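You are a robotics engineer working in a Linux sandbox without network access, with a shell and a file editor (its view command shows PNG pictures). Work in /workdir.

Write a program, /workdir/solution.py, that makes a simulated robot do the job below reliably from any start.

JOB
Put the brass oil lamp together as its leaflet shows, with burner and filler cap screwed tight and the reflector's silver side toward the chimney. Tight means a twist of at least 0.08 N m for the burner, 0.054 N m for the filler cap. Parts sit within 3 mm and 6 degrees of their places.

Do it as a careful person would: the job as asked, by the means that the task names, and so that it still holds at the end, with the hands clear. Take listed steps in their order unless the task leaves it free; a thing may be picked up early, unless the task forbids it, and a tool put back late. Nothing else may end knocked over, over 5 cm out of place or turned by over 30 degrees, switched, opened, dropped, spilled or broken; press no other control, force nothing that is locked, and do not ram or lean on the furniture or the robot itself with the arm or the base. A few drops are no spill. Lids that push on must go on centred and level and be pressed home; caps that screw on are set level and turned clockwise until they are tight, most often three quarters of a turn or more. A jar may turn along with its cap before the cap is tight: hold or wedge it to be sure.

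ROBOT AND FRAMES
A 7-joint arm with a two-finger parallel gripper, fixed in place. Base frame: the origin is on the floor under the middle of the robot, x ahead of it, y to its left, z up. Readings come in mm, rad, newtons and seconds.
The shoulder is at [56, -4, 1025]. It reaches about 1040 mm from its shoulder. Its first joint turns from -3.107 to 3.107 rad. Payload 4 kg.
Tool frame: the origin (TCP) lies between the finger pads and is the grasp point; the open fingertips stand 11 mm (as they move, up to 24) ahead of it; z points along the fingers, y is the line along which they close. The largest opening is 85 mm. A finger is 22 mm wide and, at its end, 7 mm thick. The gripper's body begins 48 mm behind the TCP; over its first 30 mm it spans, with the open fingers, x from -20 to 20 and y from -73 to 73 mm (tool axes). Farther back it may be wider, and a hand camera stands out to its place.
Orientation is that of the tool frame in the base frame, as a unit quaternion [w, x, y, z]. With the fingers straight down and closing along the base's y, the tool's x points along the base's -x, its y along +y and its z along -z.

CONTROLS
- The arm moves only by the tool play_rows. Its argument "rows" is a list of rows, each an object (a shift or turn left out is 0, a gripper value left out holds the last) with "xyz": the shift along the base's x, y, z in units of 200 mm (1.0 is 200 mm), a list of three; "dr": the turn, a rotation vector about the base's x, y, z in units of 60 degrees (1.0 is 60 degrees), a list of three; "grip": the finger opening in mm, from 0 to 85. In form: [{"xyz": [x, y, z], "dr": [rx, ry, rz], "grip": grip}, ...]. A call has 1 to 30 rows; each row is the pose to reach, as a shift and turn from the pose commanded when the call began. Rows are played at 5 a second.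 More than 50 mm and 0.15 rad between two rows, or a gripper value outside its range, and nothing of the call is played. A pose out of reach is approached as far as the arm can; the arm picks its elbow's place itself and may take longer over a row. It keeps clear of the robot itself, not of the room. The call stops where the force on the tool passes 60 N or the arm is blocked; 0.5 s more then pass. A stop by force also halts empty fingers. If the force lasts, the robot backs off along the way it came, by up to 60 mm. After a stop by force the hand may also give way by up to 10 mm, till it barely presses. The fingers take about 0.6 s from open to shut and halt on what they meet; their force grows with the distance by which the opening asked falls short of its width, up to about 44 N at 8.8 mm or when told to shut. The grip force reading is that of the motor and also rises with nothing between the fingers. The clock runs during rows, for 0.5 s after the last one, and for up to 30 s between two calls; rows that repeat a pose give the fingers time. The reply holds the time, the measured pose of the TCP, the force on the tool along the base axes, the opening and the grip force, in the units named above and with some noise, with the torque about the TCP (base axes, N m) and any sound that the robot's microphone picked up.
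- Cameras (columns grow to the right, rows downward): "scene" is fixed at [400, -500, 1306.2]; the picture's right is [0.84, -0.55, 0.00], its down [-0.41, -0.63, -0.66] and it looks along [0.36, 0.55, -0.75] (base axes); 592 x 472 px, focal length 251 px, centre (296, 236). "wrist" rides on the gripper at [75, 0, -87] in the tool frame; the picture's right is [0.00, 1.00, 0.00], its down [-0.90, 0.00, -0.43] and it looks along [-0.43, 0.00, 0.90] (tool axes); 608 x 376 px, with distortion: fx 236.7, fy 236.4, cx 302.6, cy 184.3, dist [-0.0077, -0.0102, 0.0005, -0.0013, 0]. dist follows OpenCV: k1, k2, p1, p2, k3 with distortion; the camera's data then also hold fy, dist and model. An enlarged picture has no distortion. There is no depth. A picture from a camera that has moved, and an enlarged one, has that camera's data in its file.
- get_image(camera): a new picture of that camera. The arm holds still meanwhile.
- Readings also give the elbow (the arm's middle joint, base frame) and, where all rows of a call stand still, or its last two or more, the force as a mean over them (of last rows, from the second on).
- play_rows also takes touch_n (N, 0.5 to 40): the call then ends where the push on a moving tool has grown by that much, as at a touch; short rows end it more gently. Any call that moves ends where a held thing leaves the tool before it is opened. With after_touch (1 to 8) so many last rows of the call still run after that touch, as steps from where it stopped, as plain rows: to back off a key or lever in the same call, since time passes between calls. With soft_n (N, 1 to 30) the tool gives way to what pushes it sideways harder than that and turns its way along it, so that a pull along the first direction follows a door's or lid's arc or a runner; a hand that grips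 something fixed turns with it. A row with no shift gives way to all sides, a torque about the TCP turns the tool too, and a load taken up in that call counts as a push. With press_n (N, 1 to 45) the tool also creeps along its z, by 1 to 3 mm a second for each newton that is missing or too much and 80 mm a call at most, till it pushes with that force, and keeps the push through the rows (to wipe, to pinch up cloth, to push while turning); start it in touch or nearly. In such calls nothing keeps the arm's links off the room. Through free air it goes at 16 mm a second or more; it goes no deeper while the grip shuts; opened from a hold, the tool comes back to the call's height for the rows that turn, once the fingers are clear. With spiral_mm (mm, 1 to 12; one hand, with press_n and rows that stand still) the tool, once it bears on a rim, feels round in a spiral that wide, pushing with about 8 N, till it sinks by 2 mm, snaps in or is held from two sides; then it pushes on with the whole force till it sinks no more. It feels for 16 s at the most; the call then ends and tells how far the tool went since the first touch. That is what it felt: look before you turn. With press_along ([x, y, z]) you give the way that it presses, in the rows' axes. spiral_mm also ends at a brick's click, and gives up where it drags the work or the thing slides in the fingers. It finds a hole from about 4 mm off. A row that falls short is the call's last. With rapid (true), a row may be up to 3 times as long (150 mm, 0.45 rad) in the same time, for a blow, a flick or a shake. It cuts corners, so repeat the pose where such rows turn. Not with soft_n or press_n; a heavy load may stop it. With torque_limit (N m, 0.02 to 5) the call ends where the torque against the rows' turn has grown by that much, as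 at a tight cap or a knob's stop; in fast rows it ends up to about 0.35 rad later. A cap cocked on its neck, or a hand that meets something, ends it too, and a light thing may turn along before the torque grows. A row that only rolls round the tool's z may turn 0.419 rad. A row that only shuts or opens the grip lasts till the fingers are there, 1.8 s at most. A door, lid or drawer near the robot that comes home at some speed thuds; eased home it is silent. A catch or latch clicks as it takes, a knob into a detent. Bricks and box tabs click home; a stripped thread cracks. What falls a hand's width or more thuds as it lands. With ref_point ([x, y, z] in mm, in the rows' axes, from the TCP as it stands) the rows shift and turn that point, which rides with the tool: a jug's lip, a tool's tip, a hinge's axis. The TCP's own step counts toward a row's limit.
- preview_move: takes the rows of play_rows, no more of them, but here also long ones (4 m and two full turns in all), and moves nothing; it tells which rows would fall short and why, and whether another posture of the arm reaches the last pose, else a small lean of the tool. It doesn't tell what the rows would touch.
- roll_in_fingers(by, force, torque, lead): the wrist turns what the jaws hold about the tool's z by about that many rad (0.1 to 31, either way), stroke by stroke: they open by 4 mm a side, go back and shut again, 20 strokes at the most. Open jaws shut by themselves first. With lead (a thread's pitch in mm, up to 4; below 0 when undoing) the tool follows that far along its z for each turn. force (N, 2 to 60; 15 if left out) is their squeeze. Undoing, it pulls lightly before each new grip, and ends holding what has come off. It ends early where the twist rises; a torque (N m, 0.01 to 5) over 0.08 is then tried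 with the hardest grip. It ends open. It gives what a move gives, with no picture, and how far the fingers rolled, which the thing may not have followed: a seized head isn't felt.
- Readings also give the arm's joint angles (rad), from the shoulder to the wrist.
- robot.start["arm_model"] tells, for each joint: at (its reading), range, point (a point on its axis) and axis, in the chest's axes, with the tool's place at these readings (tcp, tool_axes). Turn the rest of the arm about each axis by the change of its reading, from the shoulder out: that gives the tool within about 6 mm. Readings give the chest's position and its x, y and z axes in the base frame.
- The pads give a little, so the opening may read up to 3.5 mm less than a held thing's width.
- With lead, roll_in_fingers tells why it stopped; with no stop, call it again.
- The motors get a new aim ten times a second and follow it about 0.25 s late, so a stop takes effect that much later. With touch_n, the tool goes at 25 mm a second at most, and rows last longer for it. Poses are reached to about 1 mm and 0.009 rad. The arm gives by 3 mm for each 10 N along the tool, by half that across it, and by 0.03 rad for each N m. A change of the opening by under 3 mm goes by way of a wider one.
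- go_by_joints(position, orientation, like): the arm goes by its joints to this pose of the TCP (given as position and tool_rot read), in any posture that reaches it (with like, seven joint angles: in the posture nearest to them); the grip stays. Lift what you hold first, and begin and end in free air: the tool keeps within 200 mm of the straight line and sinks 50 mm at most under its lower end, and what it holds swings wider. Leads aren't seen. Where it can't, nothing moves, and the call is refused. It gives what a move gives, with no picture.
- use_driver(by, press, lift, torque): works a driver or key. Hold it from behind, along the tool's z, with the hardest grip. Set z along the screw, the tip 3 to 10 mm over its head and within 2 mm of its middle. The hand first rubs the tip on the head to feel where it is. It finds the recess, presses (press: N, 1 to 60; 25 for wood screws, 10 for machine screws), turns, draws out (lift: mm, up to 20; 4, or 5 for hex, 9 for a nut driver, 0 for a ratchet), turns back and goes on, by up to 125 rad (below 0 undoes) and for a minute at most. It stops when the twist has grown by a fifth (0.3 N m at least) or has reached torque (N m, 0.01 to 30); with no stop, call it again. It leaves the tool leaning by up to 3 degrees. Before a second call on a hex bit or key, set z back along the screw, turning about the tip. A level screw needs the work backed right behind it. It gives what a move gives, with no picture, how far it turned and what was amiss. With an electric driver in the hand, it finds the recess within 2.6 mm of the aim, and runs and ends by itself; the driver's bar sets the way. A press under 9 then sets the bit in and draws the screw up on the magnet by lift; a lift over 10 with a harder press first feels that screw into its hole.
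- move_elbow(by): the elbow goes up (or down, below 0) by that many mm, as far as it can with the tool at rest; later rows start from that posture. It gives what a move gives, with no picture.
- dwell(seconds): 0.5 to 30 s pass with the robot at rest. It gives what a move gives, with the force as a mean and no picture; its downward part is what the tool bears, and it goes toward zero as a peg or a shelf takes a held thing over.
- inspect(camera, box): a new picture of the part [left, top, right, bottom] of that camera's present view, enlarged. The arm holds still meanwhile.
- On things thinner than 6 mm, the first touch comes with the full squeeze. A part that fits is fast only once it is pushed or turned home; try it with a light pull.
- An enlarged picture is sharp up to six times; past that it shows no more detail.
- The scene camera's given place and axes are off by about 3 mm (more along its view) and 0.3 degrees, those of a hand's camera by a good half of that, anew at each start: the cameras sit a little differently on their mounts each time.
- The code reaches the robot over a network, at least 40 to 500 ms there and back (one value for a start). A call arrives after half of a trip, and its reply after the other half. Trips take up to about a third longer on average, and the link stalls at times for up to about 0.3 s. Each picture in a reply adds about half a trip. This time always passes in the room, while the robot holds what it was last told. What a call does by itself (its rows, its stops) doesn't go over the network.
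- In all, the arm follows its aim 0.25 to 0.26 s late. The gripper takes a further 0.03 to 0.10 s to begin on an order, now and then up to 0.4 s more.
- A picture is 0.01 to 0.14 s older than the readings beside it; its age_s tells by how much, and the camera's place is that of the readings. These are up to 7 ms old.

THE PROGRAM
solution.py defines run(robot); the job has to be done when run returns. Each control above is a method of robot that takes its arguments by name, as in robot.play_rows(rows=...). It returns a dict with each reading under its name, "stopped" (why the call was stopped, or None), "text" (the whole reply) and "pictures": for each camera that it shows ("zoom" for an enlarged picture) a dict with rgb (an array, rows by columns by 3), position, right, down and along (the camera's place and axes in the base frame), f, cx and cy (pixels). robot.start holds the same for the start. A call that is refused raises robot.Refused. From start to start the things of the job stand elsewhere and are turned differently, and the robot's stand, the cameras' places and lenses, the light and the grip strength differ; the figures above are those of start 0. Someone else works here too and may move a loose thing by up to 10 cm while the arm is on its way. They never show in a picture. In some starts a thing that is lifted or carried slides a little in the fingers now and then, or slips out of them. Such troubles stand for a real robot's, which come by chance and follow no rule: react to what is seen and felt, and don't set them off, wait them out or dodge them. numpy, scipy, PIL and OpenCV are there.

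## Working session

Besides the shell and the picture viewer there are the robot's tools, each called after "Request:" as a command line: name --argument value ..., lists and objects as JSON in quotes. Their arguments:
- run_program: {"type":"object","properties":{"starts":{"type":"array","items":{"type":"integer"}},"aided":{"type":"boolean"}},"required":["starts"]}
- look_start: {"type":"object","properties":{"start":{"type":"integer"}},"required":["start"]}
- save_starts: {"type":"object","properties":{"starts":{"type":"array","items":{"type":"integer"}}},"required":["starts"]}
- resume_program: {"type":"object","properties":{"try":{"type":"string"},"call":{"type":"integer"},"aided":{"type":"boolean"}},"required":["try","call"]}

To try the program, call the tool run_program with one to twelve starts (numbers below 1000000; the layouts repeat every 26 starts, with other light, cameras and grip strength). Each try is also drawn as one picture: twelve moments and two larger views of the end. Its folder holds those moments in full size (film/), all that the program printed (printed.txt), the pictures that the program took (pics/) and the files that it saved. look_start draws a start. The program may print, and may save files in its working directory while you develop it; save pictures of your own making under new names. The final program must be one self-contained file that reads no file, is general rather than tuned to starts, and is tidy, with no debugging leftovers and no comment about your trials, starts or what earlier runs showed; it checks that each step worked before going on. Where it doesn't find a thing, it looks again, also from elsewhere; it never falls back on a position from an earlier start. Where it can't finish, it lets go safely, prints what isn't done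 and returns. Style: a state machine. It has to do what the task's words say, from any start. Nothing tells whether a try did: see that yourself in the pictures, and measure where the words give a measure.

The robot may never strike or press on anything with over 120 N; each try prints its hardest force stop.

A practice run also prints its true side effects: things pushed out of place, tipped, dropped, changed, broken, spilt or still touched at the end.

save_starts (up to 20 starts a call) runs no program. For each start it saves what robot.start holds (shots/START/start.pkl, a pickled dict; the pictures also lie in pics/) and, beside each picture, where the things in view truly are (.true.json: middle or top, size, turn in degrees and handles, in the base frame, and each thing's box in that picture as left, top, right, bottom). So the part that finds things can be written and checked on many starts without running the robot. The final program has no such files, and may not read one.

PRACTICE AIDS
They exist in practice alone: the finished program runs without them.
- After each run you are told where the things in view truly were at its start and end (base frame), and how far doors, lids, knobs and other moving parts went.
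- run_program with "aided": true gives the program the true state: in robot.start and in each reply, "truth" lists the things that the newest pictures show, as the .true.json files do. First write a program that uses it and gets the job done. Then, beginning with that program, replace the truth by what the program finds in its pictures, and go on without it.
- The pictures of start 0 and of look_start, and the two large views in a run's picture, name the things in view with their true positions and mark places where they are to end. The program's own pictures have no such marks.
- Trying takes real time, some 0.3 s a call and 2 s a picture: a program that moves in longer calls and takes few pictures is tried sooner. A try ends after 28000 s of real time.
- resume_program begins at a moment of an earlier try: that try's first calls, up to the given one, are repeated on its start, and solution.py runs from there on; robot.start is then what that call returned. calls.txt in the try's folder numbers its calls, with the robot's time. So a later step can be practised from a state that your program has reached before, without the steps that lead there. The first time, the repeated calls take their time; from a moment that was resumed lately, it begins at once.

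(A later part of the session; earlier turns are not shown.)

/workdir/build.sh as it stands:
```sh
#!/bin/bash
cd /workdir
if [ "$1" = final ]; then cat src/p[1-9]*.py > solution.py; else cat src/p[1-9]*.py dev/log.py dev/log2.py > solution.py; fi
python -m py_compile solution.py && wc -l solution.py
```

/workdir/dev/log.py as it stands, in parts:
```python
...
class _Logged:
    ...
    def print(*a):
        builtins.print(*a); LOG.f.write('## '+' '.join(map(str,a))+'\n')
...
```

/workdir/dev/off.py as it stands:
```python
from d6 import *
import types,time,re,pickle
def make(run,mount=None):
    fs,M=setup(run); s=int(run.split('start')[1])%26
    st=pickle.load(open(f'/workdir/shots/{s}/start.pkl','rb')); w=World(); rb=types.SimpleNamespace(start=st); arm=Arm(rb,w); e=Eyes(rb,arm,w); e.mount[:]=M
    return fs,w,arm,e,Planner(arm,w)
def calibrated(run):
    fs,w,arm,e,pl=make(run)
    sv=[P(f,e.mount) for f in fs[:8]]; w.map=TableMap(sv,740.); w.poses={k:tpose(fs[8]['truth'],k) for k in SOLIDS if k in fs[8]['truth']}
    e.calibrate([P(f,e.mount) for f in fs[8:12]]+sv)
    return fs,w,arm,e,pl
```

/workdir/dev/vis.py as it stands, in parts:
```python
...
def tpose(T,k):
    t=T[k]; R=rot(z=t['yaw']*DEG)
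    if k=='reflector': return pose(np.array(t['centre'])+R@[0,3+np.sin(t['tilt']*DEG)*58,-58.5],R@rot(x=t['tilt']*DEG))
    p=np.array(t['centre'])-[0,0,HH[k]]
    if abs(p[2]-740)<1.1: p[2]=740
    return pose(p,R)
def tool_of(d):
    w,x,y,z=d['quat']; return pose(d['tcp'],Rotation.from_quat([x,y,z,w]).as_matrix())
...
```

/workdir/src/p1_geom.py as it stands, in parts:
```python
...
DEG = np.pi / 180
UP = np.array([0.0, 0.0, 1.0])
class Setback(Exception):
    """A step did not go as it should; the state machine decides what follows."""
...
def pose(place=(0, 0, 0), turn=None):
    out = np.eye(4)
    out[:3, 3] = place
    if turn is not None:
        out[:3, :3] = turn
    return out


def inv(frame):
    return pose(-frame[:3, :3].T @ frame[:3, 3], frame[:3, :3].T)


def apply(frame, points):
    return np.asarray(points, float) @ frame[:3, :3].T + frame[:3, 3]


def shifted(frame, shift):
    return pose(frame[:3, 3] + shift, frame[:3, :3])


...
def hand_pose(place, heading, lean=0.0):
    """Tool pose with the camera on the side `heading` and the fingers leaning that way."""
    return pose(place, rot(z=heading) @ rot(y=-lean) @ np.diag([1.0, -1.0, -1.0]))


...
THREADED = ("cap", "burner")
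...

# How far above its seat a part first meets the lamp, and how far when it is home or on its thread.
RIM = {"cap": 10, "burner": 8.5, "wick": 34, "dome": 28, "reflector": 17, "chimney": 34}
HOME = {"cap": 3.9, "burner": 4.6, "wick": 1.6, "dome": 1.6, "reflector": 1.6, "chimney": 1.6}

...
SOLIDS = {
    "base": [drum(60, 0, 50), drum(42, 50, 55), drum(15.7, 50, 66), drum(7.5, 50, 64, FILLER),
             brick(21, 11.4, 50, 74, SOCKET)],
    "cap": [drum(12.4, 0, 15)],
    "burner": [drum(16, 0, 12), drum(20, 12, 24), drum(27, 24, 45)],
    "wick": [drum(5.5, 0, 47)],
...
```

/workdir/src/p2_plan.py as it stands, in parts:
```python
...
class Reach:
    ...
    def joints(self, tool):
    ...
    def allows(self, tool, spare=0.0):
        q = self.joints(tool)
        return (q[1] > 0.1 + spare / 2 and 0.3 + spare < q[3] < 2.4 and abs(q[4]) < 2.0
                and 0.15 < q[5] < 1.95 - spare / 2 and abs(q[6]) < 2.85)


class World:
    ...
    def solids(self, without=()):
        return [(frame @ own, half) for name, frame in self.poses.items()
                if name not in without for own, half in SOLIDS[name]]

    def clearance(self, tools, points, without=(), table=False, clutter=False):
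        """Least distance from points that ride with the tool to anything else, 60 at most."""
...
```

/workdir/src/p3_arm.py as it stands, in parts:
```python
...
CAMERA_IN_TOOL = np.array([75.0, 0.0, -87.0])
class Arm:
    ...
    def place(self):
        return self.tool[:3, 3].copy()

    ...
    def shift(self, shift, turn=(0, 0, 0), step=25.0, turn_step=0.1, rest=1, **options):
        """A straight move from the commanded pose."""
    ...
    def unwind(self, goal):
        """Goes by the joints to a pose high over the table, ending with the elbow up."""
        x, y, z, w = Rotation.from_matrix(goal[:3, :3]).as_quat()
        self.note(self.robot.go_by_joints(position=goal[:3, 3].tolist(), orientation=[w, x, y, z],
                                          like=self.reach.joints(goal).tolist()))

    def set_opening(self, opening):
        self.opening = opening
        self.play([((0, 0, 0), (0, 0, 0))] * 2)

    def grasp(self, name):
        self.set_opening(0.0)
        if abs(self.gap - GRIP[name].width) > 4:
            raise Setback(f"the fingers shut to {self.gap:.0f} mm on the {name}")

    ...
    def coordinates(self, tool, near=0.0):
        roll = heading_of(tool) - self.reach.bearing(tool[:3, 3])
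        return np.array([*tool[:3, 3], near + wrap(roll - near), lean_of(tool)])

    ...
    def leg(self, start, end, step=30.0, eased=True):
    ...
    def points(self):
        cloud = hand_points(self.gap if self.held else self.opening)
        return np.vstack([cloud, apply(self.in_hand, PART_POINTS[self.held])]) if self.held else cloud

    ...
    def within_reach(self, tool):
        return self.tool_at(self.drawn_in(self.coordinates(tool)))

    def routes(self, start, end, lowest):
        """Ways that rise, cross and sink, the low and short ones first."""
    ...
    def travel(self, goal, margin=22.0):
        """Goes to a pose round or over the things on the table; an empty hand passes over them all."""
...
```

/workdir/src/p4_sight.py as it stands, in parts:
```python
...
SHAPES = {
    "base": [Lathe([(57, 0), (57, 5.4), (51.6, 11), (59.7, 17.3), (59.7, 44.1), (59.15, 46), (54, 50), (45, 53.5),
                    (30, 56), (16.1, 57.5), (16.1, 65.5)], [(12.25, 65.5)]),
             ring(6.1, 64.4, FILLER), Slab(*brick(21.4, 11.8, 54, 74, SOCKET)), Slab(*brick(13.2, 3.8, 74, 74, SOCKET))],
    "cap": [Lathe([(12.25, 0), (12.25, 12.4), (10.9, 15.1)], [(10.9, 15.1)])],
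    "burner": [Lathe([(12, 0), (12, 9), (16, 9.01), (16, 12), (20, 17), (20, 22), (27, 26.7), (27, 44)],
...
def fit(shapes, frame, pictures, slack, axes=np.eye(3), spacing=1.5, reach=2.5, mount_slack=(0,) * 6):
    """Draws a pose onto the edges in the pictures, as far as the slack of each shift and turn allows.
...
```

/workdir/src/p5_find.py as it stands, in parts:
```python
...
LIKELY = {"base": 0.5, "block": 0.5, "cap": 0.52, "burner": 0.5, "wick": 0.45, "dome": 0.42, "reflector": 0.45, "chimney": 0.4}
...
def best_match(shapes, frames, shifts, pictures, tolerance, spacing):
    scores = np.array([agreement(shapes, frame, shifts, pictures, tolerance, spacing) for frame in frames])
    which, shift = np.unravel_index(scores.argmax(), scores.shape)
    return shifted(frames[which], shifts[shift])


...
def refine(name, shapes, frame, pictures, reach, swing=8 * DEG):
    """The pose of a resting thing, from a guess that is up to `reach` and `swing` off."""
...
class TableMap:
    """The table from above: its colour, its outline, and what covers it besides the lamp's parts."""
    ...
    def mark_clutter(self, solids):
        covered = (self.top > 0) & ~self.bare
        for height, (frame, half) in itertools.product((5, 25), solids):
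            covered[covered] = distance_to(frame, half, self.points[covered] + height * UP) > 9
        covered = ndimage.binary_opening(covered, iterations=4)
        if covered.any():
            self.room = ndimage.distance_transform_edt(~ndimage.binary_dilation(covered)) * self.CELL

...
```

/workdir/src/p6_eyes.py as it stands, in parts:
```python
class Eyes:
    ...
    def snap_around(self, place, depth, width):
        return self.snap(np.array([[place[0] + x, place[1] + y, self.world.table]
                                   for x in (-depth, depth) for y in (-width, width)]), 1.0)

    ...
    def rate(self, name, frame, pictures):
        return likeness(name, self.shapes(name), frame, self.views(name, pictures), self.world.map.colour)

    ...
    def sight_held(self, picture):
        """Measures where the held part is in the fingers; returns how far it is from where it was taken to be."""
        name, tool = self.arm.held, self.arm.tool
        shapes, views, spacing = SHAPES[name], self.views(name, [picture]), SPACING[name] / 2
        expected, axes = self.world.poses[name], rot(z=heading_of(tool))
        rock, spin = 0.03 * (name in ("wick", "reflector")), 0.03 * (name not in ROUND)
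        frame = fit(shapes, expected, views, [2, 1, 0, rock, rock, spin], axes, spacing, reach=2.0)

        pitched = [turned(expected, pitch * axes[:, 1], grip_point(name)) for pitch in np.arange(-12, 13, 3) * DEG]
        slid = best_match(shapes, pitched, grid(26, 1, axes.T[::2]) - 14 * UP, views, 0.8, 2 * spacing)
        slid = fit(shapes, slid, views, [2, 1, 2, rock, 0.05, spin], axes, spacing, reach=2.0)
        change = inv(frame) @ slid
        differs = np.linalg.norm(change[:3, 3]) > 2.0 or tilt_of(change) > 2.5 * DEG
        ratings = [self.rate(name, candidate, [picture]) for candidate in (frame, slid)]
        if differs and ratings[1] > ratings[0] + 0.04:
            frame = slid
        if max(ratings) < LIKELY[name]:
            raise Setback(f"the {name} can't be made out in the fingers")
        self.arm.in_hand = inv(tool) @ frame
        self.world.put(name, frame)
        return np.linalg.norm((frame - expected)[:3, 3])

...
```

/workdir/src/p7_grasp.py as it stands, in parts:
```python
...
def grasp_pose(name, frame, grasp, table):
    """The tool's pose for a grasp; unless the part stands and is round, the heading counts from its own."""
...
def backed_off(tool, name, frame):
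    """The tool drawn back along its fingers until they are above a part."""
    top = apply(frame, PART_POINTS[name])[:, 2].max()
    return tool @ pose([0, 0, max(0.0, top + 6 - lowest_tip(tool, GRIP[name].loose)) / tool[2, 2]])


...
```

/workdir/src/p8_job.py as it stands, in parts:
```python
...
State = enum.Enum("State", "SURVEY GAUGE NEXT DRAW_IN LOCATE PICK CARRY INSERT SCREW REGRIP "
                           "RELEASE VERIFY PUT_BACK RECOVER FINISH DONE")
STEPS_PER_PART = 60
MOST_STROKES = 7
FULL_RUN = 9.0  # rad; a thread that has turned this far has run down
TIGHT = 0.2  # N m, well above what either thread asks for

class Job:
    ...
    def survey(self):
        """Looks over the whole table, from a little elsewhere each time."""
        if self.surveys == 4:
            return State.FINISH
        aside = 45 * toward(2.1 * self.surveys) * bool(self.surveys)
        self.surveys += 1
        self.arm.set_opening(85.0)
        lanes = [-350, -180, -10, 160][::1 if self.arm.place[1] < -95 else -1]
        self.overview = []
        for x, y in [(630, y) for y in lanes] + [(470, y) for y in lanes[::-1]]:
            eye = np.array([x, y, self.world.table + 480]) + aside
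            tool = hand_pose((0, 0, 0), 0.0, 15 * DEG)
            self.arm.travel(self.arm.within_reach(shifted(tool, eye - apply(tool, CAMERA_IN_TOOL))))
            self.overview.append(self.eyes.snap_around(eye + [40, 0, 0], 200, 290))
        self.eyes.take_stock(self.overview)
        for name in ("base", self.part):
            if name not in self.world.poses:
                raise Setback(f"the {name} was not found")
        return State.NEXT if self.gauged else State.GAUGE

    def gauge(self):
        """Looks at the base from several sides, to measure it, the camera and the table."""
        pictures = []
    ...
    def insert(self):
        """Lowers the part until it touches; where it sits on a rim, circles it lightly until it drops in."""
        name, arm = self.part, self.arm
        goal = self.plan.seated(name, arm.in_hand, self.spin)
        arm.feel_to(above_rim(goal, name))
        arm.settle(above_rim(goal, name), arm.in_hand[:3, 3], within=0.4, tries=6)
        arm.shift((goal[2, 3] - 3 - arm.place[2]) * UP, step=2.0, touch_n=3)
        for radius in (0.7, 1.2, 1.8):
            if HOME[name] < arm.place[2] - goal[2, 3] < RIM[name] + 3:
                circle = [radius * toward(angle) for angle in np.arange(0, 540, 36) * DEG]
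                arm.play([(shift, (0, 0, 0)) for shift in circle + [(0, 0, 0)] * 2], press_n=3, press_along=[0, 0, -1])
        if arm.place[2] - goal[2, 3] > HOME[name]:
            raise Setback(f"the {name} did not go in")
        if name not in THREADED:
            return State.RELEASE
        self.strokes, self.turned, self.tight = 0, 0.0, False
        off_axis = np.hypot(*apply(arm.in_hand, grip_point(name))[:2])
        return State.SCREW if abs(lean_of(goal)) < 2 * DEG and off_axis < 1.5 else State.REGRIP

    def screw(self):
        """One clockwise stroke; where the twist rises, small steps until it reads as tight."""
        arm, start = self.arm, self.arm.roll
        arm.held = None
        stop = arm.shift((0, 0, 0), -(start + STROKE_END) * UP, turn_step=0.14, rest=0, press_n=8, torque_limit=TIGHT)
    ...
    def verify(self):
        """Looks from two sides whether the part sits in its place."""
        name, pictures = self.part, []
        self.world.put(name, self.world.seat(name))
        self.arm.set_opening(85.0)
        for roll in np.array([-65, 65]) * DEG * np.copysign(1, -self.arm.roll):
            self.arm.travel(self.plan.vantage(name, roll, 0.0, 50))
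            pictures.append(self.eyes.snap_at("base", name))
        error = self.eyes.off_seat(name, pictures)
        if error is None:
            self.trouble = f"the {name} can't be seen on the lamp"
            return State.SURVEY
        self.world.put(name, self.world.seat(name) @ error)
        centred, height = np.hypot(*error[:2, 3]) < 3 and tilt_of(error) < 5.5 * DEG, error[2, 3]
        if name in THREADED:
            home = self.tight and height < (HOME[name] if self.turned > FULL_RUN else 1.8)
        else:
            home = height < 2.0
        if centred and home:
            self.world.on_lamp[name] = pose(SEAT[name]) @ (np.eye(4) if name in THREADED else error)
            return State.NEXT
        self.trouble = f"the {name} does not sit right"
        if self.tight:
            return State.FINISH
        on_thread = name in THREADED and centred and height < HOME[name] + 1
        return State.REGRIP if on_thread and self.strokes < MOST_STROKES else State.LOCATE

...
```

View /workdir/m.png

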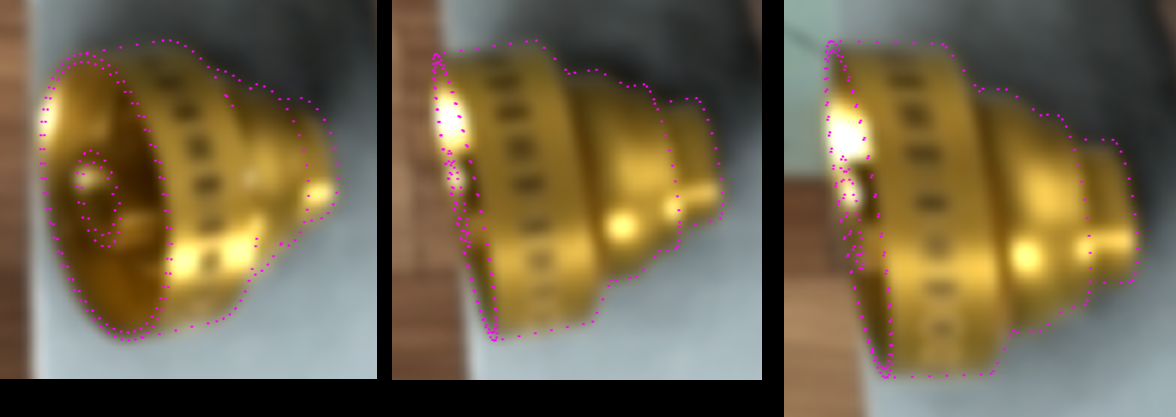

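View /workdir/m2.png

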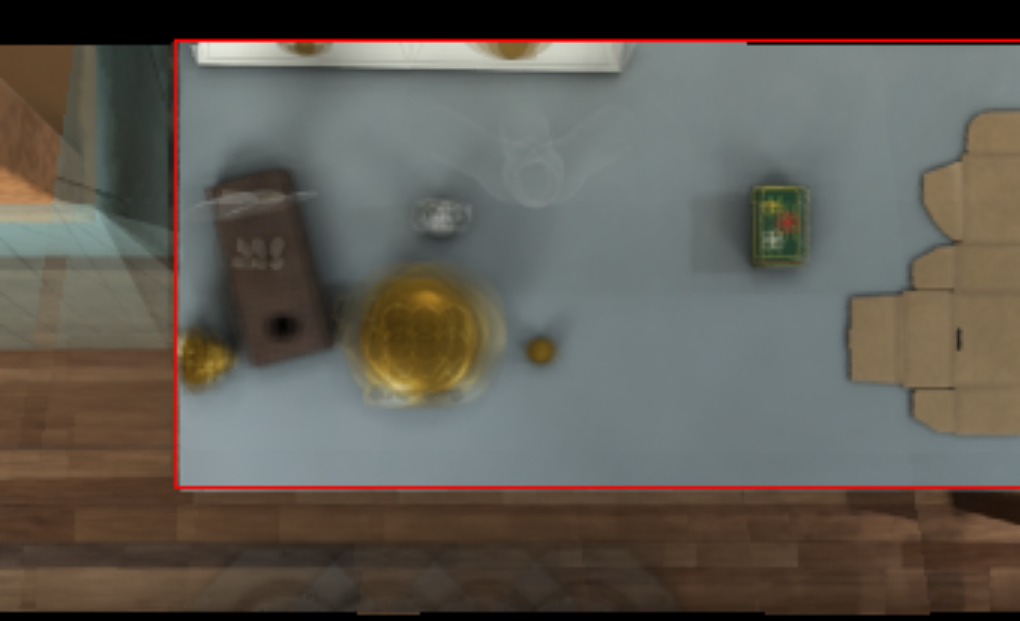

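```bash
cd /workdir && cat > dev/ed.py <<'E'
def sub(p,a,b,n=1):
    p='/workdir/src/'+[f for f in __import__('os').listdir('/workdir/src') if f.startswith(p)][0]
    s=open(p).read(); assert s.count(a)>=1,(p,a); open(p,'w').write(s.replace(a,b) if n==0 else s.replace(a,b,n))
def between(p,a,z,b):
    p='/workdir/src/'+[f for f in __import__('os').listdir('/workdir/src') if f.startswith(p)][0]
    s=open(p).read(); i=s.index(a); j=s.index(z,i); open(p,'w').write(s[:i]+b+s[j:])
E
python - <<'E'
import sys; sys.path.insert(0,'dev')
from ed import *
between('p6','''        frame = fit(shapes, expected, views, [2, 1, 0''','''        self.arm.in_hand = inv(tool) @ frame''','''        frame = fit(shapes, expected, views, [1, 1, 0, rock, rock, spin], axes, spacing, reach=2.0)
        slid = best_match(shapes, [expected], np.outer(np.arange(-3, 36), -UP), views, 0.8, spacing)
        slid = fit(shapes, slid, views, [0.1, 1, 2, rock, 0.03, spin], axes, spacing, reach=2.0)
        ratings = [self.rate(name, candidate, [picture]) for candidate in (frame, slid)]
        if abs(slid[2, 3] - frame[2, 3]) > 2.0 and ratings[1] > ratings[0]:
            frame = slid
        if max(ratings) < LIKELY[name]:
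            raise Setback(f"the {name} can't be made out in the fingers")
''')
sub('p1','''# How far above its seat a part first meets the lamp, and how far when it is home or on its thread.''','''# How far above its seat a part first meets the lamp, and how far at most when it is home or on its thread.''')
sub('p1','''HOME = {"cap": 3.9, "burner": 4.6,''','''HOME = {"cap": 7.0, "burner": 6.5,''')
between('p8','''        self.arm.set_opening(85.0)
        lanes''','''        self.eyes.take_stock''','''        lanes = [-350, -180, -10, 160][::1 if self.arm.place[1] < -95 else -1]
        views = []
        for x, y, lean in [(650, y, 15 * DEG) for y in lanes] + [(560, y, 0.0) for y in lanes[::-1]]:
            tool = hand_pose((0, 0, 0), 0.0, lean)
            eye = np.array([x, y, self.world.table + 480]) + aside
            views.append((self.arm.within_reach(shifted(tool, eye - apply(tool, CAMERA_IN_TOOL))), eye + [360 * lean - 70, 0, 0]))
        self.arm.set_opening(85.0)
        if self.world.poses:
            self.arm.travel(views[0][0])
        self.arm.unwind(views[0][0])
        self.overview = []
        for tool, middle in views:
            self.arm.travel(tool)
            self.overview.append(self.eyes.snap_around(middle, 200, 290))
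''')
sub('p8','''        if arm.place[2] - goal[2, 3] > HOME[name]:
            raise Setback(f"the {name} did not go in")
        if name not in THREADED:
            return State.RELEASE
        self.strokes, self.turned, self.tight = 0, 0.0, False
''','''        self.strokes, self.turned, self.tight = 0, 0.0, False
        if arm.place[2] - goal[2, 3] > (WELL_IN if self.misses and name not in THREADED else HOME[name]):
            if not arm.shift(8 * UP, step=1.0, touch_n=3) or name not in THREADED:
                raise Setback(f"the {name} did not go in")
            arm.shift((0, 0, 0), rest=4, press_n=3, press_along=[0, 0, -1])
        if name not in THREADED:
            return State.RELEASE
''')
sub('p8','''height < (HOME[name] if self.turned > FULL_RUN else 1.8)''','''height < (4.0 if self.turned > FULL_RUN else 1.8)''')
sub('p8','''centred and height < HOME[name] + 1''','''centred and height < HOME[name] - 1''')
sub('p8','''MOST_STROKES = 7
''','''MOST_STROKES = 7
WELL_IN = 9.0  # a loose part this near its seat is guided by the lamp and may be let go
''')
E
./build.sh
```

```text
1665 solution.py
```

```bash
cd /workdir && python - <<'E'
import sys; sys.path.insert(0,'dev')
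from ed import *
sub('p8','''        arm.shift((goal[2, 3] - 3 - arm.place[2]) * UP, step=2.0, touch_n=3)
''','''        if not arm.shift((goal[2, 3] - 5 - arm.place[2]) * UP, step=2.0, rest=2, touch_n=3):
            raise Setback(f"the {name} did not meet its seat")
''')
E
./build.sh
```

```text
1666 solution.py
```

Request:
run_program --starts '[9,10,13,7,2,0]' --aided true

```text
start 9: the program ran to its end; ended at 714 s after 357 calls; force stops 0; side effects: none; picture: runs/021_start9/film.png
truly, at the start (base frame, mm): lamp base middle [745.0, -89.0, 777.0], turned -112.0 degrees; round wick middle [664.0, 174.0, 767.0], turned -88.0 degrees; flame dome middle [700.0, 62.0, 757.0], turned -121.0 degrees; round reflector middle [714.0, 176.0, 803.0], turned -88.0 degrees; glass chimney middle [572.0, -108.0, 822.0], turned -2.0 degrees; filler cap middle [593.0, -336.0, 747.0], turned -30.0 degrees; burner middle [565.0, 55.0, 762.0], turned 120.0 degrees; painted rose tin middle [740.0, -345.0, 751.0], turned 0.0 degrees; brown mailer left inner wall middle [630.0, -444.0, 741.0], turned to -0.0 degrees (shut 90.0, open 0.0)
truly, at the end (base frame, mm): lamp base middle [701.0, -83.0, 777.0], turned -119.0 degrees; round wick middle [701.0, -84.0, 832.0], turned 58.0 degrees; flame dome middle [702.0, -84.0, 844.0], turned 144.0 degrees; round reflector middle [737.0, -104.0, 855.0], turned -119.0 degrees; glass chimney middle [701.0, -84.0, 910.0], turned 42.0 degrees; filler cap middle [710.0, -43.0, 803.0], turned 122.0 degrees; burner middle [701.0, -83.0, 820.0], turned 61.0 degrees; oil lamp leaflet middle [968.0, -9.0, 873.0], turned -97.0 degrees; lamp parts block middle [655.0, 173.0, 751.0], turned -88.0 degrees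; painted rose tin middle [740.0, -345.0, 751.0], turned 0.0 degrees
truly, parts that move: brown mailer left inner wall turns from 90 (shut) to 0 (open) degrees: -0 at the start, -0 to -0 on the way, -0 at the end; brown mailer left wall top turns from 90 (shut) to 0 (open) degrees: -0 at the start, -0 to -0 on the way, -0 at the end; brown mailer left outer wall turns from 90 (shut) to 0 (open) degrees: -0 at the start, -0 to -0 on the way, -0 at the end; brown mailer left front ear turns from 90 (shut) to 0 (open) degrees: -0 at the start, -0 to -0 on the way, -0 at the end; brown mailer left back ear turns from 90 (shut) to 0 (open) degrees: 0 at the start, 0 to 0 on the way, 0 at the end; brown mailer left lid wing turns from 90 (shut) to 0 (open) degrees: 0 at the start, 0 to 0 on the way, 0 at the end; brown mailer front wall turns from 90 (shut) to 0 (open) degrees: 0 at the start, 0 to 0 on the way, 0 at the end
RECOVER cap the cap can't be made out in the fingers
TROUBLE PICK the dome moved as the hand came down -> LOCATE
SEARCHED dome True [700.  62. 741.] [663.  89. 759.]
RECOVER dome there is no way to grasp the dome
DRAWN [699. -83. 741.]
The lamp is assembled.
real 993 s, cpu 89 calls 357

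start 10: the program ran to its end; ended at 323 s after 146 calls; force stops 0; side effects: none; picture: runs/021_start10/film.png
truly, at the start (base frame, mm): lamp base middle [734.0, 0.0, 777.0], turned -84.0 degrees; round wick middle [660.0, 125.0, 767.0], turned -88.0 degrees; flame dome middle [720.0, -130.0, 757.0], turned -63.0 degrees; round reflector middle [710.0, 127.0, 803.0], turned -88.0 degrees; glass chimney middle [627.0, -136.0, 822.0], turned 161.0 degrees; burner middle [782.0, 159.0, 762.0], turned -87.0 degrees; lamp parts block middle [655.0, 125.0, 751.0], turned -88.0 degrees
truly, at the end (base frame, mm): lamp base middle [734.0, 0.0, 777.0], turned -84.0 degrees; round wick middle [660.0, 125.0, 767.0], turned -88.0 degrees; flame dome middle [720.0, -130.0, 757.0], turned -63.0 degrees; round reflector middle [710.0, 127.0, 803.0], turned -88.0 degrees; glass chimney middle [627.0, -136.0, 822.0], turned 161.0 degrees; filler cap middle [754.0, -228.0, 747.0], turned -64.0 degrees; burner middle [782.0, 159.0, 762.0], turned -87.0 degrees; lamp parts block middle [655.0, 125.0, 751.0], turned -88.0 degrees; oil lamp leaflet middle [971.0, -28.0, 873.0], turned -93.0 degrees
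truly, parts that move: brown mailer left inner wall turns from 90 (shut) to 0 (open) degrees: -0 at the start, -0 to -0 on the way, -0 at the end; brown mailer left wall top turns from 90 (shut) to 0 (open) degrees: -0 at the start, -0 to -0 on the way, -0 at the end; brown mailer left front ear turns from 90 (shut) to 0 (open) degrees: -0 at the start, -0 to -0 on the way, -0 at the end; brown mailer left outer wall turns from 90 (shut) to 0 (open) degrees: -0 at the start, -0 to -0 on the way, -0 at the end; brown mailer left back ear turns from 90 (shut) to 0 (open) degrees: 0 at the start, 0 to 0 on the way, 0 at the end; brown mailer front wall turns from 90 (shut) to 0 (open) degrees: 0 at the start, 0 to 0 on the way, 0 at the end
RECOVER cap the views of the base don't agree
RECOVER cap the views of the base don't agree
Not done: cap, burner, wick, dome, reflector, chimney (the views of the base don't agree).
real 426 s, cpu 83 calls 146

start 13: the program ran to its end; ended at 950 s after 441 calls; force stops 0; side effects: none; picture: runs/021_start13/film.png
truly, at the start (base frame, mm): lamp base middle [582.0, -42.0, 777.0], turned -12.0 degrees; round wick middle [655.0, 107.0, 767.0], turned -76.0 degrees; flame dome middle [699.0, -63.0, 757.0], turned -159.0 degrees; round reflector middle [704.0, 120.0, 803.0], turned -76.0 degrees; glass chimney middle [735.0, -157.0, 822.0], turned 128.0 degrees; filler cap middle [568.0, -162.0, 747.0], turned -89.0 degrees; burner middle [560.0, 165.0, 760.0], turned 32.0 degrees; lamp parts block middle [650.0, 106.0, 751.0], turned -76.0 degrees
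truly, at the end (base frame, mm): lamp base middle [583.0, -42.0, 777.0], turned -11.0 degrees; round wick middle [583.0, -42.0, 832.0], turned 64.0 degrees; flame dome middle [582.0, -43.0, 844.0], turned -155.0 degrees; round reflector middle [592.0, 1.0, 855.0], turned -12.0 degrees; glass chimney middle [720.0, -156.0, 822.0], turned 135.0 degrees; filler cap middle [541.0, -46.0, 803.0], turned 88.0 degrees; burner middle [583.0, -42.0, 820.0], turned 108.0 degrees; oil lamp leaflet middle [945.0, -33.0, 873.0], turned -91.0 degrees; lamp parts block middle [648.0, 105.0, 751.0], turned -75.0 degrees; painted rose tin middle [690.0, -395.0, 751.0], turned 0.0 degrees
truly, parts that move: brown mailer left inner wall turns from 90 (shut) to 0 (open) degrees: -0 at the start, -0 to -0 on the way, -0 at the end; brown mailer left wall top turns from 90 (shut) to 0 (open) degrees: -0 at the start, -0 to -0 on the way, -0 at the end; brown mailer left outer wall turns from 90 (shut) to 0 (open) degrees: -0 at the start, -0 to -0 on the way, -0 at the end; brown mailer left back ear turns from 90 (shut) to 0 (open) degrees: 0 at the start, 0 to 0 on the way, 0 at the end; brown mailer left front ear turns from 90 (shut) to 0 (open) degrees: -0 at the start, -0 to -0 on the way, -0 at the end; brown mailer left lid wing turns from 90 (shut) to 0 (open) degrees: 0 at the start, 0 to 0 on the way, 0 at the end; brown mailer front wall turns from 90 (shut) to 0 (open) degrees: 0 at the start, 0 to 0 on the way, 0 at the end
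SEARCHED burner False [ 871. -132.  740.] [ 871. -132.  740.]
TROUBLE LOCATE the burner is not where it was -> SURVEY
SLID wick [-0.1  0.  -3.1] tilt 2.0
RECOVER wick the wick did not go in
RECOVER chimney the chimney can't be made out in the fingers
RECOVER chimney the chimney can't be made out in the fingers
RECOVER chimney the way was not free (stopped in row 7: the force on the tool changed by as much a)
RECOVER chimney the way was not free (stopped in row 7: the force on the tool changed by as much a)
RECOVER chimney the way was not free (stopped in row 8: the force on the tool changed by as much a)
RECOVER chimney the way was not free (stopped in row 8: the force on the tool changed by as much a)
RECOVER chimney the way was not free (stopped in row 6: the force on the tool changed by as much a)
RECOVER chimney the way was not free (stopped in row 6: the force on the tool changed by as much a)
Not done: chimney (the way was not free (stopped in row 6: the force on the tool changed by as much a)).
real 1356 s, cpu 70 calls 441

start 7: the program ran to its end; ended at 864 s after 418 calls; force stops 0; side effects: none; picture: runs/021_start7/film.png
truly, at the start (base frame, mm): lamp base middle [643.0, -183.0, 777.0], turned -149.0 degrees; round wick middle [618.0, 106.0, 767.0], turned -106.0 degrees; flame dome middle [609.0, -29.0, 757.0], turned 100.0 degrees; round reflector middle [667.0, 92.0, 803.0], turned -106.0 degrees; glass chimney middle [447.0, -66.0, 822.0], turned 82.0 degrees; filler cap middle [523.0, -64.0, 747.0], turned 11.0 degrees; burner middle [537.0, 51.0, 760.0], turned -79.0 degrees; lamp parts block middle [613.0, 107.0, 751.0], turned -106.0 degrees
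truly, at the end (base frame, mm): lamp base middle [641.0, -181.0, 777.0], turned -163.0 degrees; round wick middle [642.0, -181.0, 832.0], turned 91.0 degrees; flame dome middle [641.0, -181.0, 844.0], turned 89.0 degrees; round reflector middle [654.0, -220.0, 855.0], turned -163.0 degrees; glass chimney middle [640.0, -182.0, 910.0], turned 91.0 degrees; filler cap middle [676.0, -158.0, 803.0], turned 43.0 degrees; burner middle [641.0, -181.0, 820.0], turned 63.0 degrees; oil lamp leaflet middle [900.0, -31.0, 873.0], turned -92.0 degrees; painted rose tin middle [640.0, -395.0, 751.0], turned 0.0 degrees
truly, parts that move: brown mailer left inner wall turns from 90 (shut) to 0 (open) degrees: -0 at the start, -0 to -0 on the way, -0 at the end; brown mailer left wall top turns from 90 (shut) to 0 (open) degrees: -0 at the start, -0 to -0 on the way, -0 at the end; brown mailer left back ear turns from 90 (shut) to 0 (open) degrees: 0 at the start, 0 to 0 on the way, 0 at the end; brown mailer left outer wall turns from 90 (shut) to 0 (open) degrees: -0 at the start, -0 to -0 on the way, -0 at the end; brown mailer left lid wing turns from 90 (shut) to 0 (open) degrees: 0 at the start, 0 to 0 on the way, 0 at the end; brown mailer left front ear turns from 90 (shut) to 0 (open) degrees: -0 at the start, -0 to -0 on the way, -0 at the end
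RECOVER burner the burner can't be made out in the fingers
RECOVER burner the burner can't be made out in the fingers
RECOVER wick the wick did not go in
RECOVER reflector the reflector did not go in
SLID reflector [-0.1 -0.2  4.3] tilt 0.5
RECOVER chimney the chimney did not go in
RECOVER chimney the chimney did not go in
The lamp is assembled.
real 1329 s, cpu 80 calls 418

start 2: the program ran to its end; ended at 676 s after 344 calls; force stops 0; side effects: none; picture: runs/021_start2/film.png
truly, at the start (base frame, mm): lamp base middle [674.0, -223.0, 777.0], turned -130.0 degrees; round wick middle [652.0, 57.0, 767.0], turned -93.0 degrees; flame dome middle [633.0, -93.0, 757.0], turned -78.0 degrees; round reflector middle [703.0, 54.0, 803.0], turned -93.0 degrees; glass chimney middle [524.0, -257.0, 822.0], turned 111.0 degrees; filler cap middle [492.0, -45.0, 747.0], turned 110.0 degrees; burner middle [542.0, -65.0, 762.0], turned 146.0 degrees; lamp parts block middle [647.0, 57.0, 751.0], turned -93.0 degrees
truly, at the end (base frame, mm): lamp base middle [662.0, -218.0, 777.0], turned -135.0 degrees; round wick middle [663.0, -218.0, 832.0], turned 86.0 degrees; flame dome middle [663.0, -218.0, 844.0], turned -80.0 degrees; round reflector middle [691.0, -247.0, 855.0], turned -135.0 degrees; glass chimney middle [662.0, -217.0, 910.0], turned 155.0 degrees; filler cap middle [682.0, -181.0, 803.0], turned 69.0 degrees; burner middle [662.0, -218.0, 820.0], turned 104.0 degrees; painted rose tin middle [690.0, -395.0, 751.0], turned 0.0 degrees; oil lamp leaflet middle [903.0, -63.0, 873.0], turned -81.0 degrees; lamp parts block middle [645.0, 57.0, 751.0], turned -93.0 degrees
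truly, parts that move: brown mailer left inner wall turns from 90 (shut) to 0 (open) degrees: -0 at the start, -0 to -0 on the way, -0 at the end; brown mailer left wall top turns from 90 (shut) to 0 (open) degrees: -0 at the start, -0 to -0 on the way, -0 at the end; brown mailer left outer wall turns from 90 (shut) to 0 (open) degrees: -0 at the start, -0 to -0 on the way, -0 at the end; brown mailer left back ear turns from 90 (shut) to 0 (open) degrees: 0 at the start, 0 to 0 on the way, 0 at the end; brown mailer left front ear turns from 90 (shut) to 0 (open) degrees: -0 at the start, -0 to -0 on the way, -0 at the end; brown mailer left lid wing turns from 90 (shut) to 0 (open) degrees: 0 at the start, 0 to 0 on the way, 0 at the end; brown mailer front wall turns from 90 (shut) to 0 (open) degrees: 0 at the start, 0 to 0 on the way, 0 at the end
RECOVER cap the cap can't be made out in the fingers
SLID wick [-2.5 -0.1  0.1] tilt 3.6
DRAWN [ 662. -218.  740.]
The lamp is assembled.
real 967 s, cpu 68 calls 344

start 0: the program ran to its end; ended at 283 s after 113 calls; force stops 0; side effects: none; picture: runs/021_start0/film.png
truly, at the start (base frame, mm): lamp base middle [659.0, -172.0, 777.0], turned -73.0 degrees; round wick middle [630.0, 26.0, 767.0], turned -94.0 degrees; flame dome middle [583.0, -472.0, 757.0], turned 56.0 degrees; round reflector middle [680.0, 23.0, 803.0], turned -94.0 degrees; glass chimney middle [641.0, -304.0, 822.0], turned -102.0 degrees; filler cap middle [661.0, -370.0, 747.0], turned -9.0 degrees; burner middle [565.0, 30.0, 775.0], turned -94.0 degrees; lamp parts block middle [625.0, 27.0, 751.0], turned -94.0 degrees
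truly, at the end (base frame, mm): lamp base middle [659.0, -172.0, 777.0], turned -73.0 degrees; round wick middle [630.0, 26.0, 767.0], turned -94.0 degrees; flame dome middle [583.0, -472.0, 757.0], turned 56.0 degrees; round reflector middle [680.0, 23.0, 803.0], turned -94.0 degrees; glass chimney middle [641.0, -304.0, 822.0], turned -102.0 degrees; filler cap middle [661.0, -370.0, 747.0], turned -9.0 degrees; burner middle [565.0, 30.0, 775.0], turned -94.0 degrees
truly, parts that move: brown mailer left inner wall turns from 90 (shut) to 0 (open) degrees: -0 at the start, -0 to -0 on the way, -0 at the end; brown mailer left wall top turns from 90 (shut) to 0 (open) degrees: -0 at the start, -0 to -0 on the way, -0 at the end
RECOVER cap there is no clear way
RECOVER cap there is no clear way
Not done: cap, burner, wick, dome, reflector, chimney (there is no clear way).
real 400 s, cpu 98 calls 113
```

```bash
cd /workdir && grep -v "^## find" runs/021_start0/log.txt | sed -n '/STATE GAUGE/,$p' | cut -c1-190 | head -24; echo; grep "^##" runs/021_start10/log.txt | cut -c1-150| head -18
```

```text
## STATE GAUGE cap 
21 play_rows {'n': 8, 'g': 85.0, 'd': [0.0, 0.0, -130.7]} t60.9 p[484.4, 160.0, 1000.7] F[-1.1, 0.1, -0.2] Tz0.01 gap85.2 gf0.1 q[0.3, 0.4, -0.1, 1.5, 0.1, 1.2, -0.4] 
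22 play_rows {'n': 16, 'g': 85.0, 'd': [106.0, -310.7, -0.7]} t64.8 p[592.2, -151.3, 1000.8] F[0.5, 0.3, 0.1] Tz-0.01 gap85.2 gf0.0 q[-0.3, 0.3, 0.0, 1.7, -0.0, 0.7, 0.0] 
23 play_rows {'n': 2, 'g': 85.0, 'd': [-1.8, 0.6, -26.8]} t66.0 p[588.7, -151.4, 973.2] F[0.2, 0.1, -0.2] Tz0.03 gap85.2 gf0.1 q[-0.3, 0.4, 0.0, 1.8, -0.0, 0.6, 0.0] 
24 inspect {} tNone pNone FNone TzNone gapNone gfNone q[] 
## check base True 0.75 [ 659.4 -173.   740. ] d [-0.3 -0.1  0. ] yaw -73.6 tilt 0.0 vs truth [ 0.4 -1.   0. ]
25 play_rows {'n': 20, 'g': 85.0, 'd': [67.8, -38.4, 0.0]} t71.2 p[657.1, -188.3, 974.2] F[0.0, 0.8, 0.2] Tz-0.01 gap85.2 gf0.0 q[-0.5, 0.9, -0.4, 0.8, 0.1, 1.5, 1.6] 
26 play_rows {'n': 6, 'g': 85.0, 'd': [-0.6, -1.5, -50.2]} t73.2 p[657.4, -190.4, 924.2] F[-0.5, -0.2, -0.8] Tz0.0 gap85.2 gf0.1 q[-0.5, 0.9, -0.4, 0.9, 0.1, 1.4, 1.6] 
27 inspect {} tNone pNone FNone TzNone gapNone gfNone q[] 
## check base True 0.61 [ 658. -171.  740.] d [-1.4  2.   0. ] yaw -73.9 tilt 0.0 vs truth [-1.  1.  0.]
28 play_rows {'n': 17, 'g': 85.0, 'd': [-7.1, 24.1, 0.0]} t77.8 p[649.4, -165.7, 924.1] F[1.2, 0.4, -0.5] Tz-0.03 gap85.2 gf0.0 q[-0.2, 0.7, 0.1, 1.3, -0.0, 1.0, 0.0] 
29 play_rows {'n': 6, 'g': 85.0, 'd': [0.9, -0.6, -50.1]} t79.8 p[650.4, -166.5, 874.6] F[1.6, -0.3, -0.5] Tz0.0 gap85.2 gf0.0 q[-0.2, 0.7, 0.1, 1.3, -0.1, 0.9, 0.0] 
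30 inspect {} tNone pNone FNone TzNone gapNone gfNone q[] 
## check base True 0.59 [ 660.2 -172.1  740. ] d [ 2.1 -1.1  0. ] yaw -73.9 tilt 0.0 vs truth [ 1.2 -0.1  0. ]
31 play_rows {'n': 6, 'g': 85.0, 'd': [0.0, 0.0, 49.4]} t82.3 p[649.8, -165.9, 924.3] F[-0.4, 0.3, 0.2] Tz0.02 gap85.2 gf0.1 q[-0.2, 0.7, 0.1, 1.3, -0.0, 1.0, 0.0] 
32 play_rows {'n': 17, 'g': 85.0, 'd': [18.1, 14.3, -0.3]} t86.4 p[669.3, -151.8, 923.4] F[0.0, -0.1, 0.4] Tz0.01 gap85.2 gf0.0 q[0.0, 0.9, 0.5, 0.9, -0.2, 1.4, -1.5] 
33 inspect {} tNone pNone FNone TzNone gapNone gfNone q[] 
## check base True 0.63 [ 657.7 -173.1  740. ] d [-2.4 -1.   0. ] yaw -74.2 tilt 0.0 vs truth [-1.3 -1.1  0. ]
## table 741.0 mount [ 76.89   0.91 -91.4 ]
## STATE NEXT cap 
## STATE LOCATE cap 
34 play_rows {'n': 2, 'g': 42.0, 'd': [0.0, 0.0, 0.0]} t89.8 p[669.3, -151.7, 923.5] F[-0.1, 0.7, 0.0] Tz0.03 gap42.1 gf0.0 q[0.0, 0.9, 0.5, 0.9, -0.2, 1.4, -1.5] 
## RECOVER cap there is no clear way
## STATE RECOVER cap there is no clear way

## STATE SURVEY cap 
## find base True 0.79 [732.2  -4.  740. ] yaw -84 tilt 0 vs truth [-1.8 -4.   0. ]
## find block True 0.86 [653.5 120.2 740. ] yaw 92 tilt 0 vs truth [-1.5 -4.8  0. ]
## find reflector True 0.82 [713.1 122.8 744.9] yaw -88 tilt 1 vs truth [-0.7 -4.3  0.4]
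## find burner True 0.84 [780.4 154.6 740. ] yaw -0 tilt 0 vs truth [-1.6 -4.4  0.5]
## find wick True 0.81 [658.  121.1 743.8] yaw -88 tilt 1 vs truth [-1.9 -4.2  0.3]
## find chimney True 0.57 [ 625.7 -142.1  740. ] yaw -0 tilt 0 vs truth [-1.3 -6.1  0.5]
## find dome True 0.68 [ 717.9 -134.3  740. ] yaw -0 tilt 0 vs truth [-2.1 -4.3  0. ]
## find cap True 0.88 [ 751.4 -231.6  740. ] yaw -0 tilt 0 vs truth [-2.6 -3.6  0.5]
## cpu 21
## STATE GAUGE cap 
## check base True 0.81 [732.8  -3.9 740. ] d [0.5 0.1 0. ] yaw -84.2 tilt 0.0 vs truth [-1.2 -3.9  0. ]
## check base True 0.74 [ 7.37e+02 -2.00e-01  7.40e+02] d [4.3 3.7 0. ] yaw -84.0 tilt 0.0 vs truth [ 3.  -0.2  0. ]
## check base True 0.75 [733.9  -3.3 740. ] d [-3.1 -3.1  0. ] yaw -83.8 tilt 0.0 vs truth [-0.1 -3.3  0. ]
## check base True 0.74 [7.303e+02 1.000e-01 7.400e+02] d [-3.7  3.5  0. ] yaw -84.1 tilt 0.0 vs truth [-3.7  0.1  0. ]
## RECOVER cap the views of the base don't agree
## STATE RECOVER cap the views of the base don't agree
## STATE SURVEY cap the views of the base don't agree
```

```bash
cd /workdir && cat > /tmp/a.py <<'E'
import sys; sys.path.insert(0,'/workdir/dev')
from off import *
for run in sorted(glob.glob('runs/021_*')+glob.glob('runs/019_*')):
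    out=run[5:]
    for reaches in ((4,1.5),(8,4,1.5),(10,5,2.5,1.5)):
        fs,w,arm,e,pl=make(run); G=[f for f in fs if f['tag'].startswith('GAUGE')][:4]
        if len(G)<4: break
        sv=[P(f,e.mount) for f in fs[:8]]; w.map=TableMap(sv,740.); w.poses={k:tpose(G[0]['truth'],k) for k in SOLIDS if k in G[0]['truth']}; T=w.poses['base']
        g=[P(f,e.mount) for f in G]; Fs=[refine('base',SHAPES['base'],T,e.views('base',[p]),8) for p in g]
        F=pose(np.mean([f[:3,3] for f in Fs],0),Fs[-1][:3,:3]); M0=e.mount.copy(); V=e.views('base',g+sv)
        for r in reaches: F=fit(SHAPES['base'],F,V,[3,3,9,0,0,.05],spacing=2.,reach=r,mount_slack=[2,2,3,.004,.004,.004])
        out+=f' | {(F-T)[:3,3].round(1)} {(inv(M0)@e.mount)[:3,3].round(1)} {min(e.rate("base",F,[p]) for p in g):.2f}'
    print(out,flush=True)
E
python /tmp/a.py
```

```text
019_start13 | [-0.3  0.2  0.2] [-0.8 -1.  -4.1] 0.73 | [-0.3  0.2  0.2] [-0.8 -1.1 -4. ] 0.73 | [-0.3  0.2  0.2] [-0.8 -1.1 -4. ] 0.73
019_start2
019_start5 | [0.2 0.  0.6] [ 0.4  0.1 -0.6] 0.79 | [0.2 0.  0.6] [ 0.4  0.1 -0.6] 0.79 | [0.2 0.  0.6] [ 0.4  0.1 -0.6] 0.79
019_start9 | [-0.1 -0.1 -0. ] [1.  0.7 0.4] 0.74 | [-0.  -0.1 -0. ] [1.  0.7 0.4] 0.75 | [-0.  -0.1  0. ] [1.  0.7 0.4] 0.74
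021_start0 | [-0.5 -0.4  0.9] [ 1.   0.1 -5.7] 0.73 | [-0.5 -0.4  1. ] [ 0.9  0.1 -5.8] 0.73 | [-0.5 -0.4  1. ] [ 0.9  0.2 -5.8] 0.74
021_start10 | [-1.3 -1.2 -0.4] [-1.9  0.  -1.3] 0.56 | [-0.4  0.   0.2] [-2.8 -0.5 -2.2] 0.74 | [-0.4  0.   0.2] [-2.8 -0.4 -2.2] 0.73
021_start13 | [-0.3  0.2 -0.3] [-0.4 -0.5 -2.9] 0.73 | [-0.3  0.2 -0.3] [-0.4 -0.5 -2.8] 0.73 | [-0.3  0.2 -0.3] [-0.4 -0.5 -2.9] 0.73
021_start2 | [-0.1 -0.2  0.1] [ 0.3  0.8 -3.2] 0.75 | [-0.1 -0.2  0.1] [ 0.3  0.8 -3.2] 0.75 | [-0.1 -0.2  0.1] [ 0.3  0.8 -3.2] 0.75
021_start7 | [ 0.2 -0.   1.2] [-1.3  0.2 -1. ] 0.76 | [ 0.2 -0.   1.2] [-1.3  0.2 -1. ] 0.76 | [ 0.2 -0.   1.2] [-1.3  0.2 -1. ] 0.76
021_start9 | [0.  0.1 0.8] [ 1.   0.7 -0.1] 0.76 | [0.  0.1 0.8] [ 0.9  0.7 -0.1] 0.76 | [0.  0.1 0.8] [ 1.   0.7 -0.1] 0.76
```

```bash
cd /workdir && cat >> dev/off.py <<'E'
def state(run,call):
    """world from the truth at the last picture before `call`, arm at that picture"""
    fs,w,arm,e,pl=calibrated(run); f=[f for f in fs if f['call']<=call][-1]
    w.poses={k:shifted(tpose(f['truth'],k),(w.table-740)*UP) for k in SOLIDS if k in f['truth']}; w.map.mark_clutter(w.solids())
    arm.tool=tool_of(f); arm.reply=dict(arm.reply); arm.reply['joint angles']=list(arm.reach.joints(arm.tool)); arm.gap=arm.opening=f['gap']
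    return fs,w,arm,e,pl,f
def why(arm,goal,n=4):
    s=arm.coordinates(arm.tool,near=arm.roll); en=arm.coordinates(goal); w=arm.world
    low=w.table+215 if np.linalg.norm((en-s)[:2])>70 and not arm.held else 0
    for r in itertools.islice(arm.routes(s,en,low),n):
        print(np.array(r).round(1).tolist())
        for a,b in zip(r,r[1:]):
            bad=[arm.reach.joints(t).round(2) for t in arm.leg(a,b,40,False) if not arm.reach.allows(t,-.1)]
            print('   room',round(w.clearance(arm.leg(a,b,14,False),arm.points(),(arm.held,),True,True),1),bad[:1])
E
cat > /tmp/b.py <<'E'
import sys; sys.path.insert(0,'/workdir/dev')
from off import *
fs,w,arm,e,pl,f=state('runs/021_start0',33)
g=pl.grasp('cap'); print(np.array(g)/DEG); arm.opening=42
t=grasp_pose('cap',w.poses['cap'],g,w.table); goal=arm.within_reach(shifted(backed_off(t,'cap',w.poses['cap']),40*UP)); print(w.clearance([goal],arm.points(),(),True,True))
why(arm,goal,6)
E
python /tmp/b.py
```

```text
[330.   0.]
14.401087429873796
[[669.3, -151.8, 923.4, -1.6, 0.2], [669.3, -151.8, 955.6, -1.6, 0.2], [635.5, -354.3, 955.6, 0.0, 0.0], [661.0, -370.0, 824.8, 0.0, 0.0]]
   room 60.0 []
   room 27.4 []
   room 2.1 []
[[669.3, -151.8, 923.4, -1.6, 0.2], [669.3, -151.8, 970.6, -1.6, 0.2], [635.5, -354.3, 970.6, 0.0, 0.0], [661.0, -370.0, 824.8, 0.0, 0.0]]
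   room 60.0 []
   room 42.4 []
   room 3.4 []
[[669.3, -151.8, 923.4, -1.6, 0.2], [669.3, -151.8, 955.6, -1.6, 0.2], [605.2, -258.6, 955.6, -0.8, 0.1], [635.5, -354.3, 955.6, 0.0, 0.0], [661.0, -370.0, 824.8, 0.0, 0.0]]
   room 60.0 []
   room 37.4 []
   room 27.5 []
   room 2.1 []
[[669.3, -151.8, 923.4, -1.6, 0.2], [669.3, -151.8, 955.6, -1.6, 0.2], [706.5, -255.8, 955.6, -0.8, 0.1], [635.5, -354.3, 955.6, 0.0, 0.0], [661.0, -370.0, 824.8, 0.0, 0.0]]
   room 60.0 []
   room 44.1 []
   room 27.3 []
   room 2.1 []
[[669.3, -151.8, 923.4, -1.6, 0.2], [669.3, -151.8, 990.6, -1.6, 0.2], [626.9, -349.0, 990.6, 0.0, 0.0], [661.0, -370.0, 824.8, 0.0, 0.0]]
   room 60.0 []
   room 60.0 []
   room 0.6 []
[[669.3, -151.8, 923.4, -1.6, 0.2], [669.3, -151.8, 970.6, -1.6, 0.2], [605.2, -258.6, 970.6, -0.8, 0.1], [635.5, -354.3, 970.6, 0.0, 0.0], [661.0, -370.0, 824.8, 0.0, 0.0]]
   room 60.0 []
   room 49.9 []
   room 42.5 []
   room 3.4 []
```

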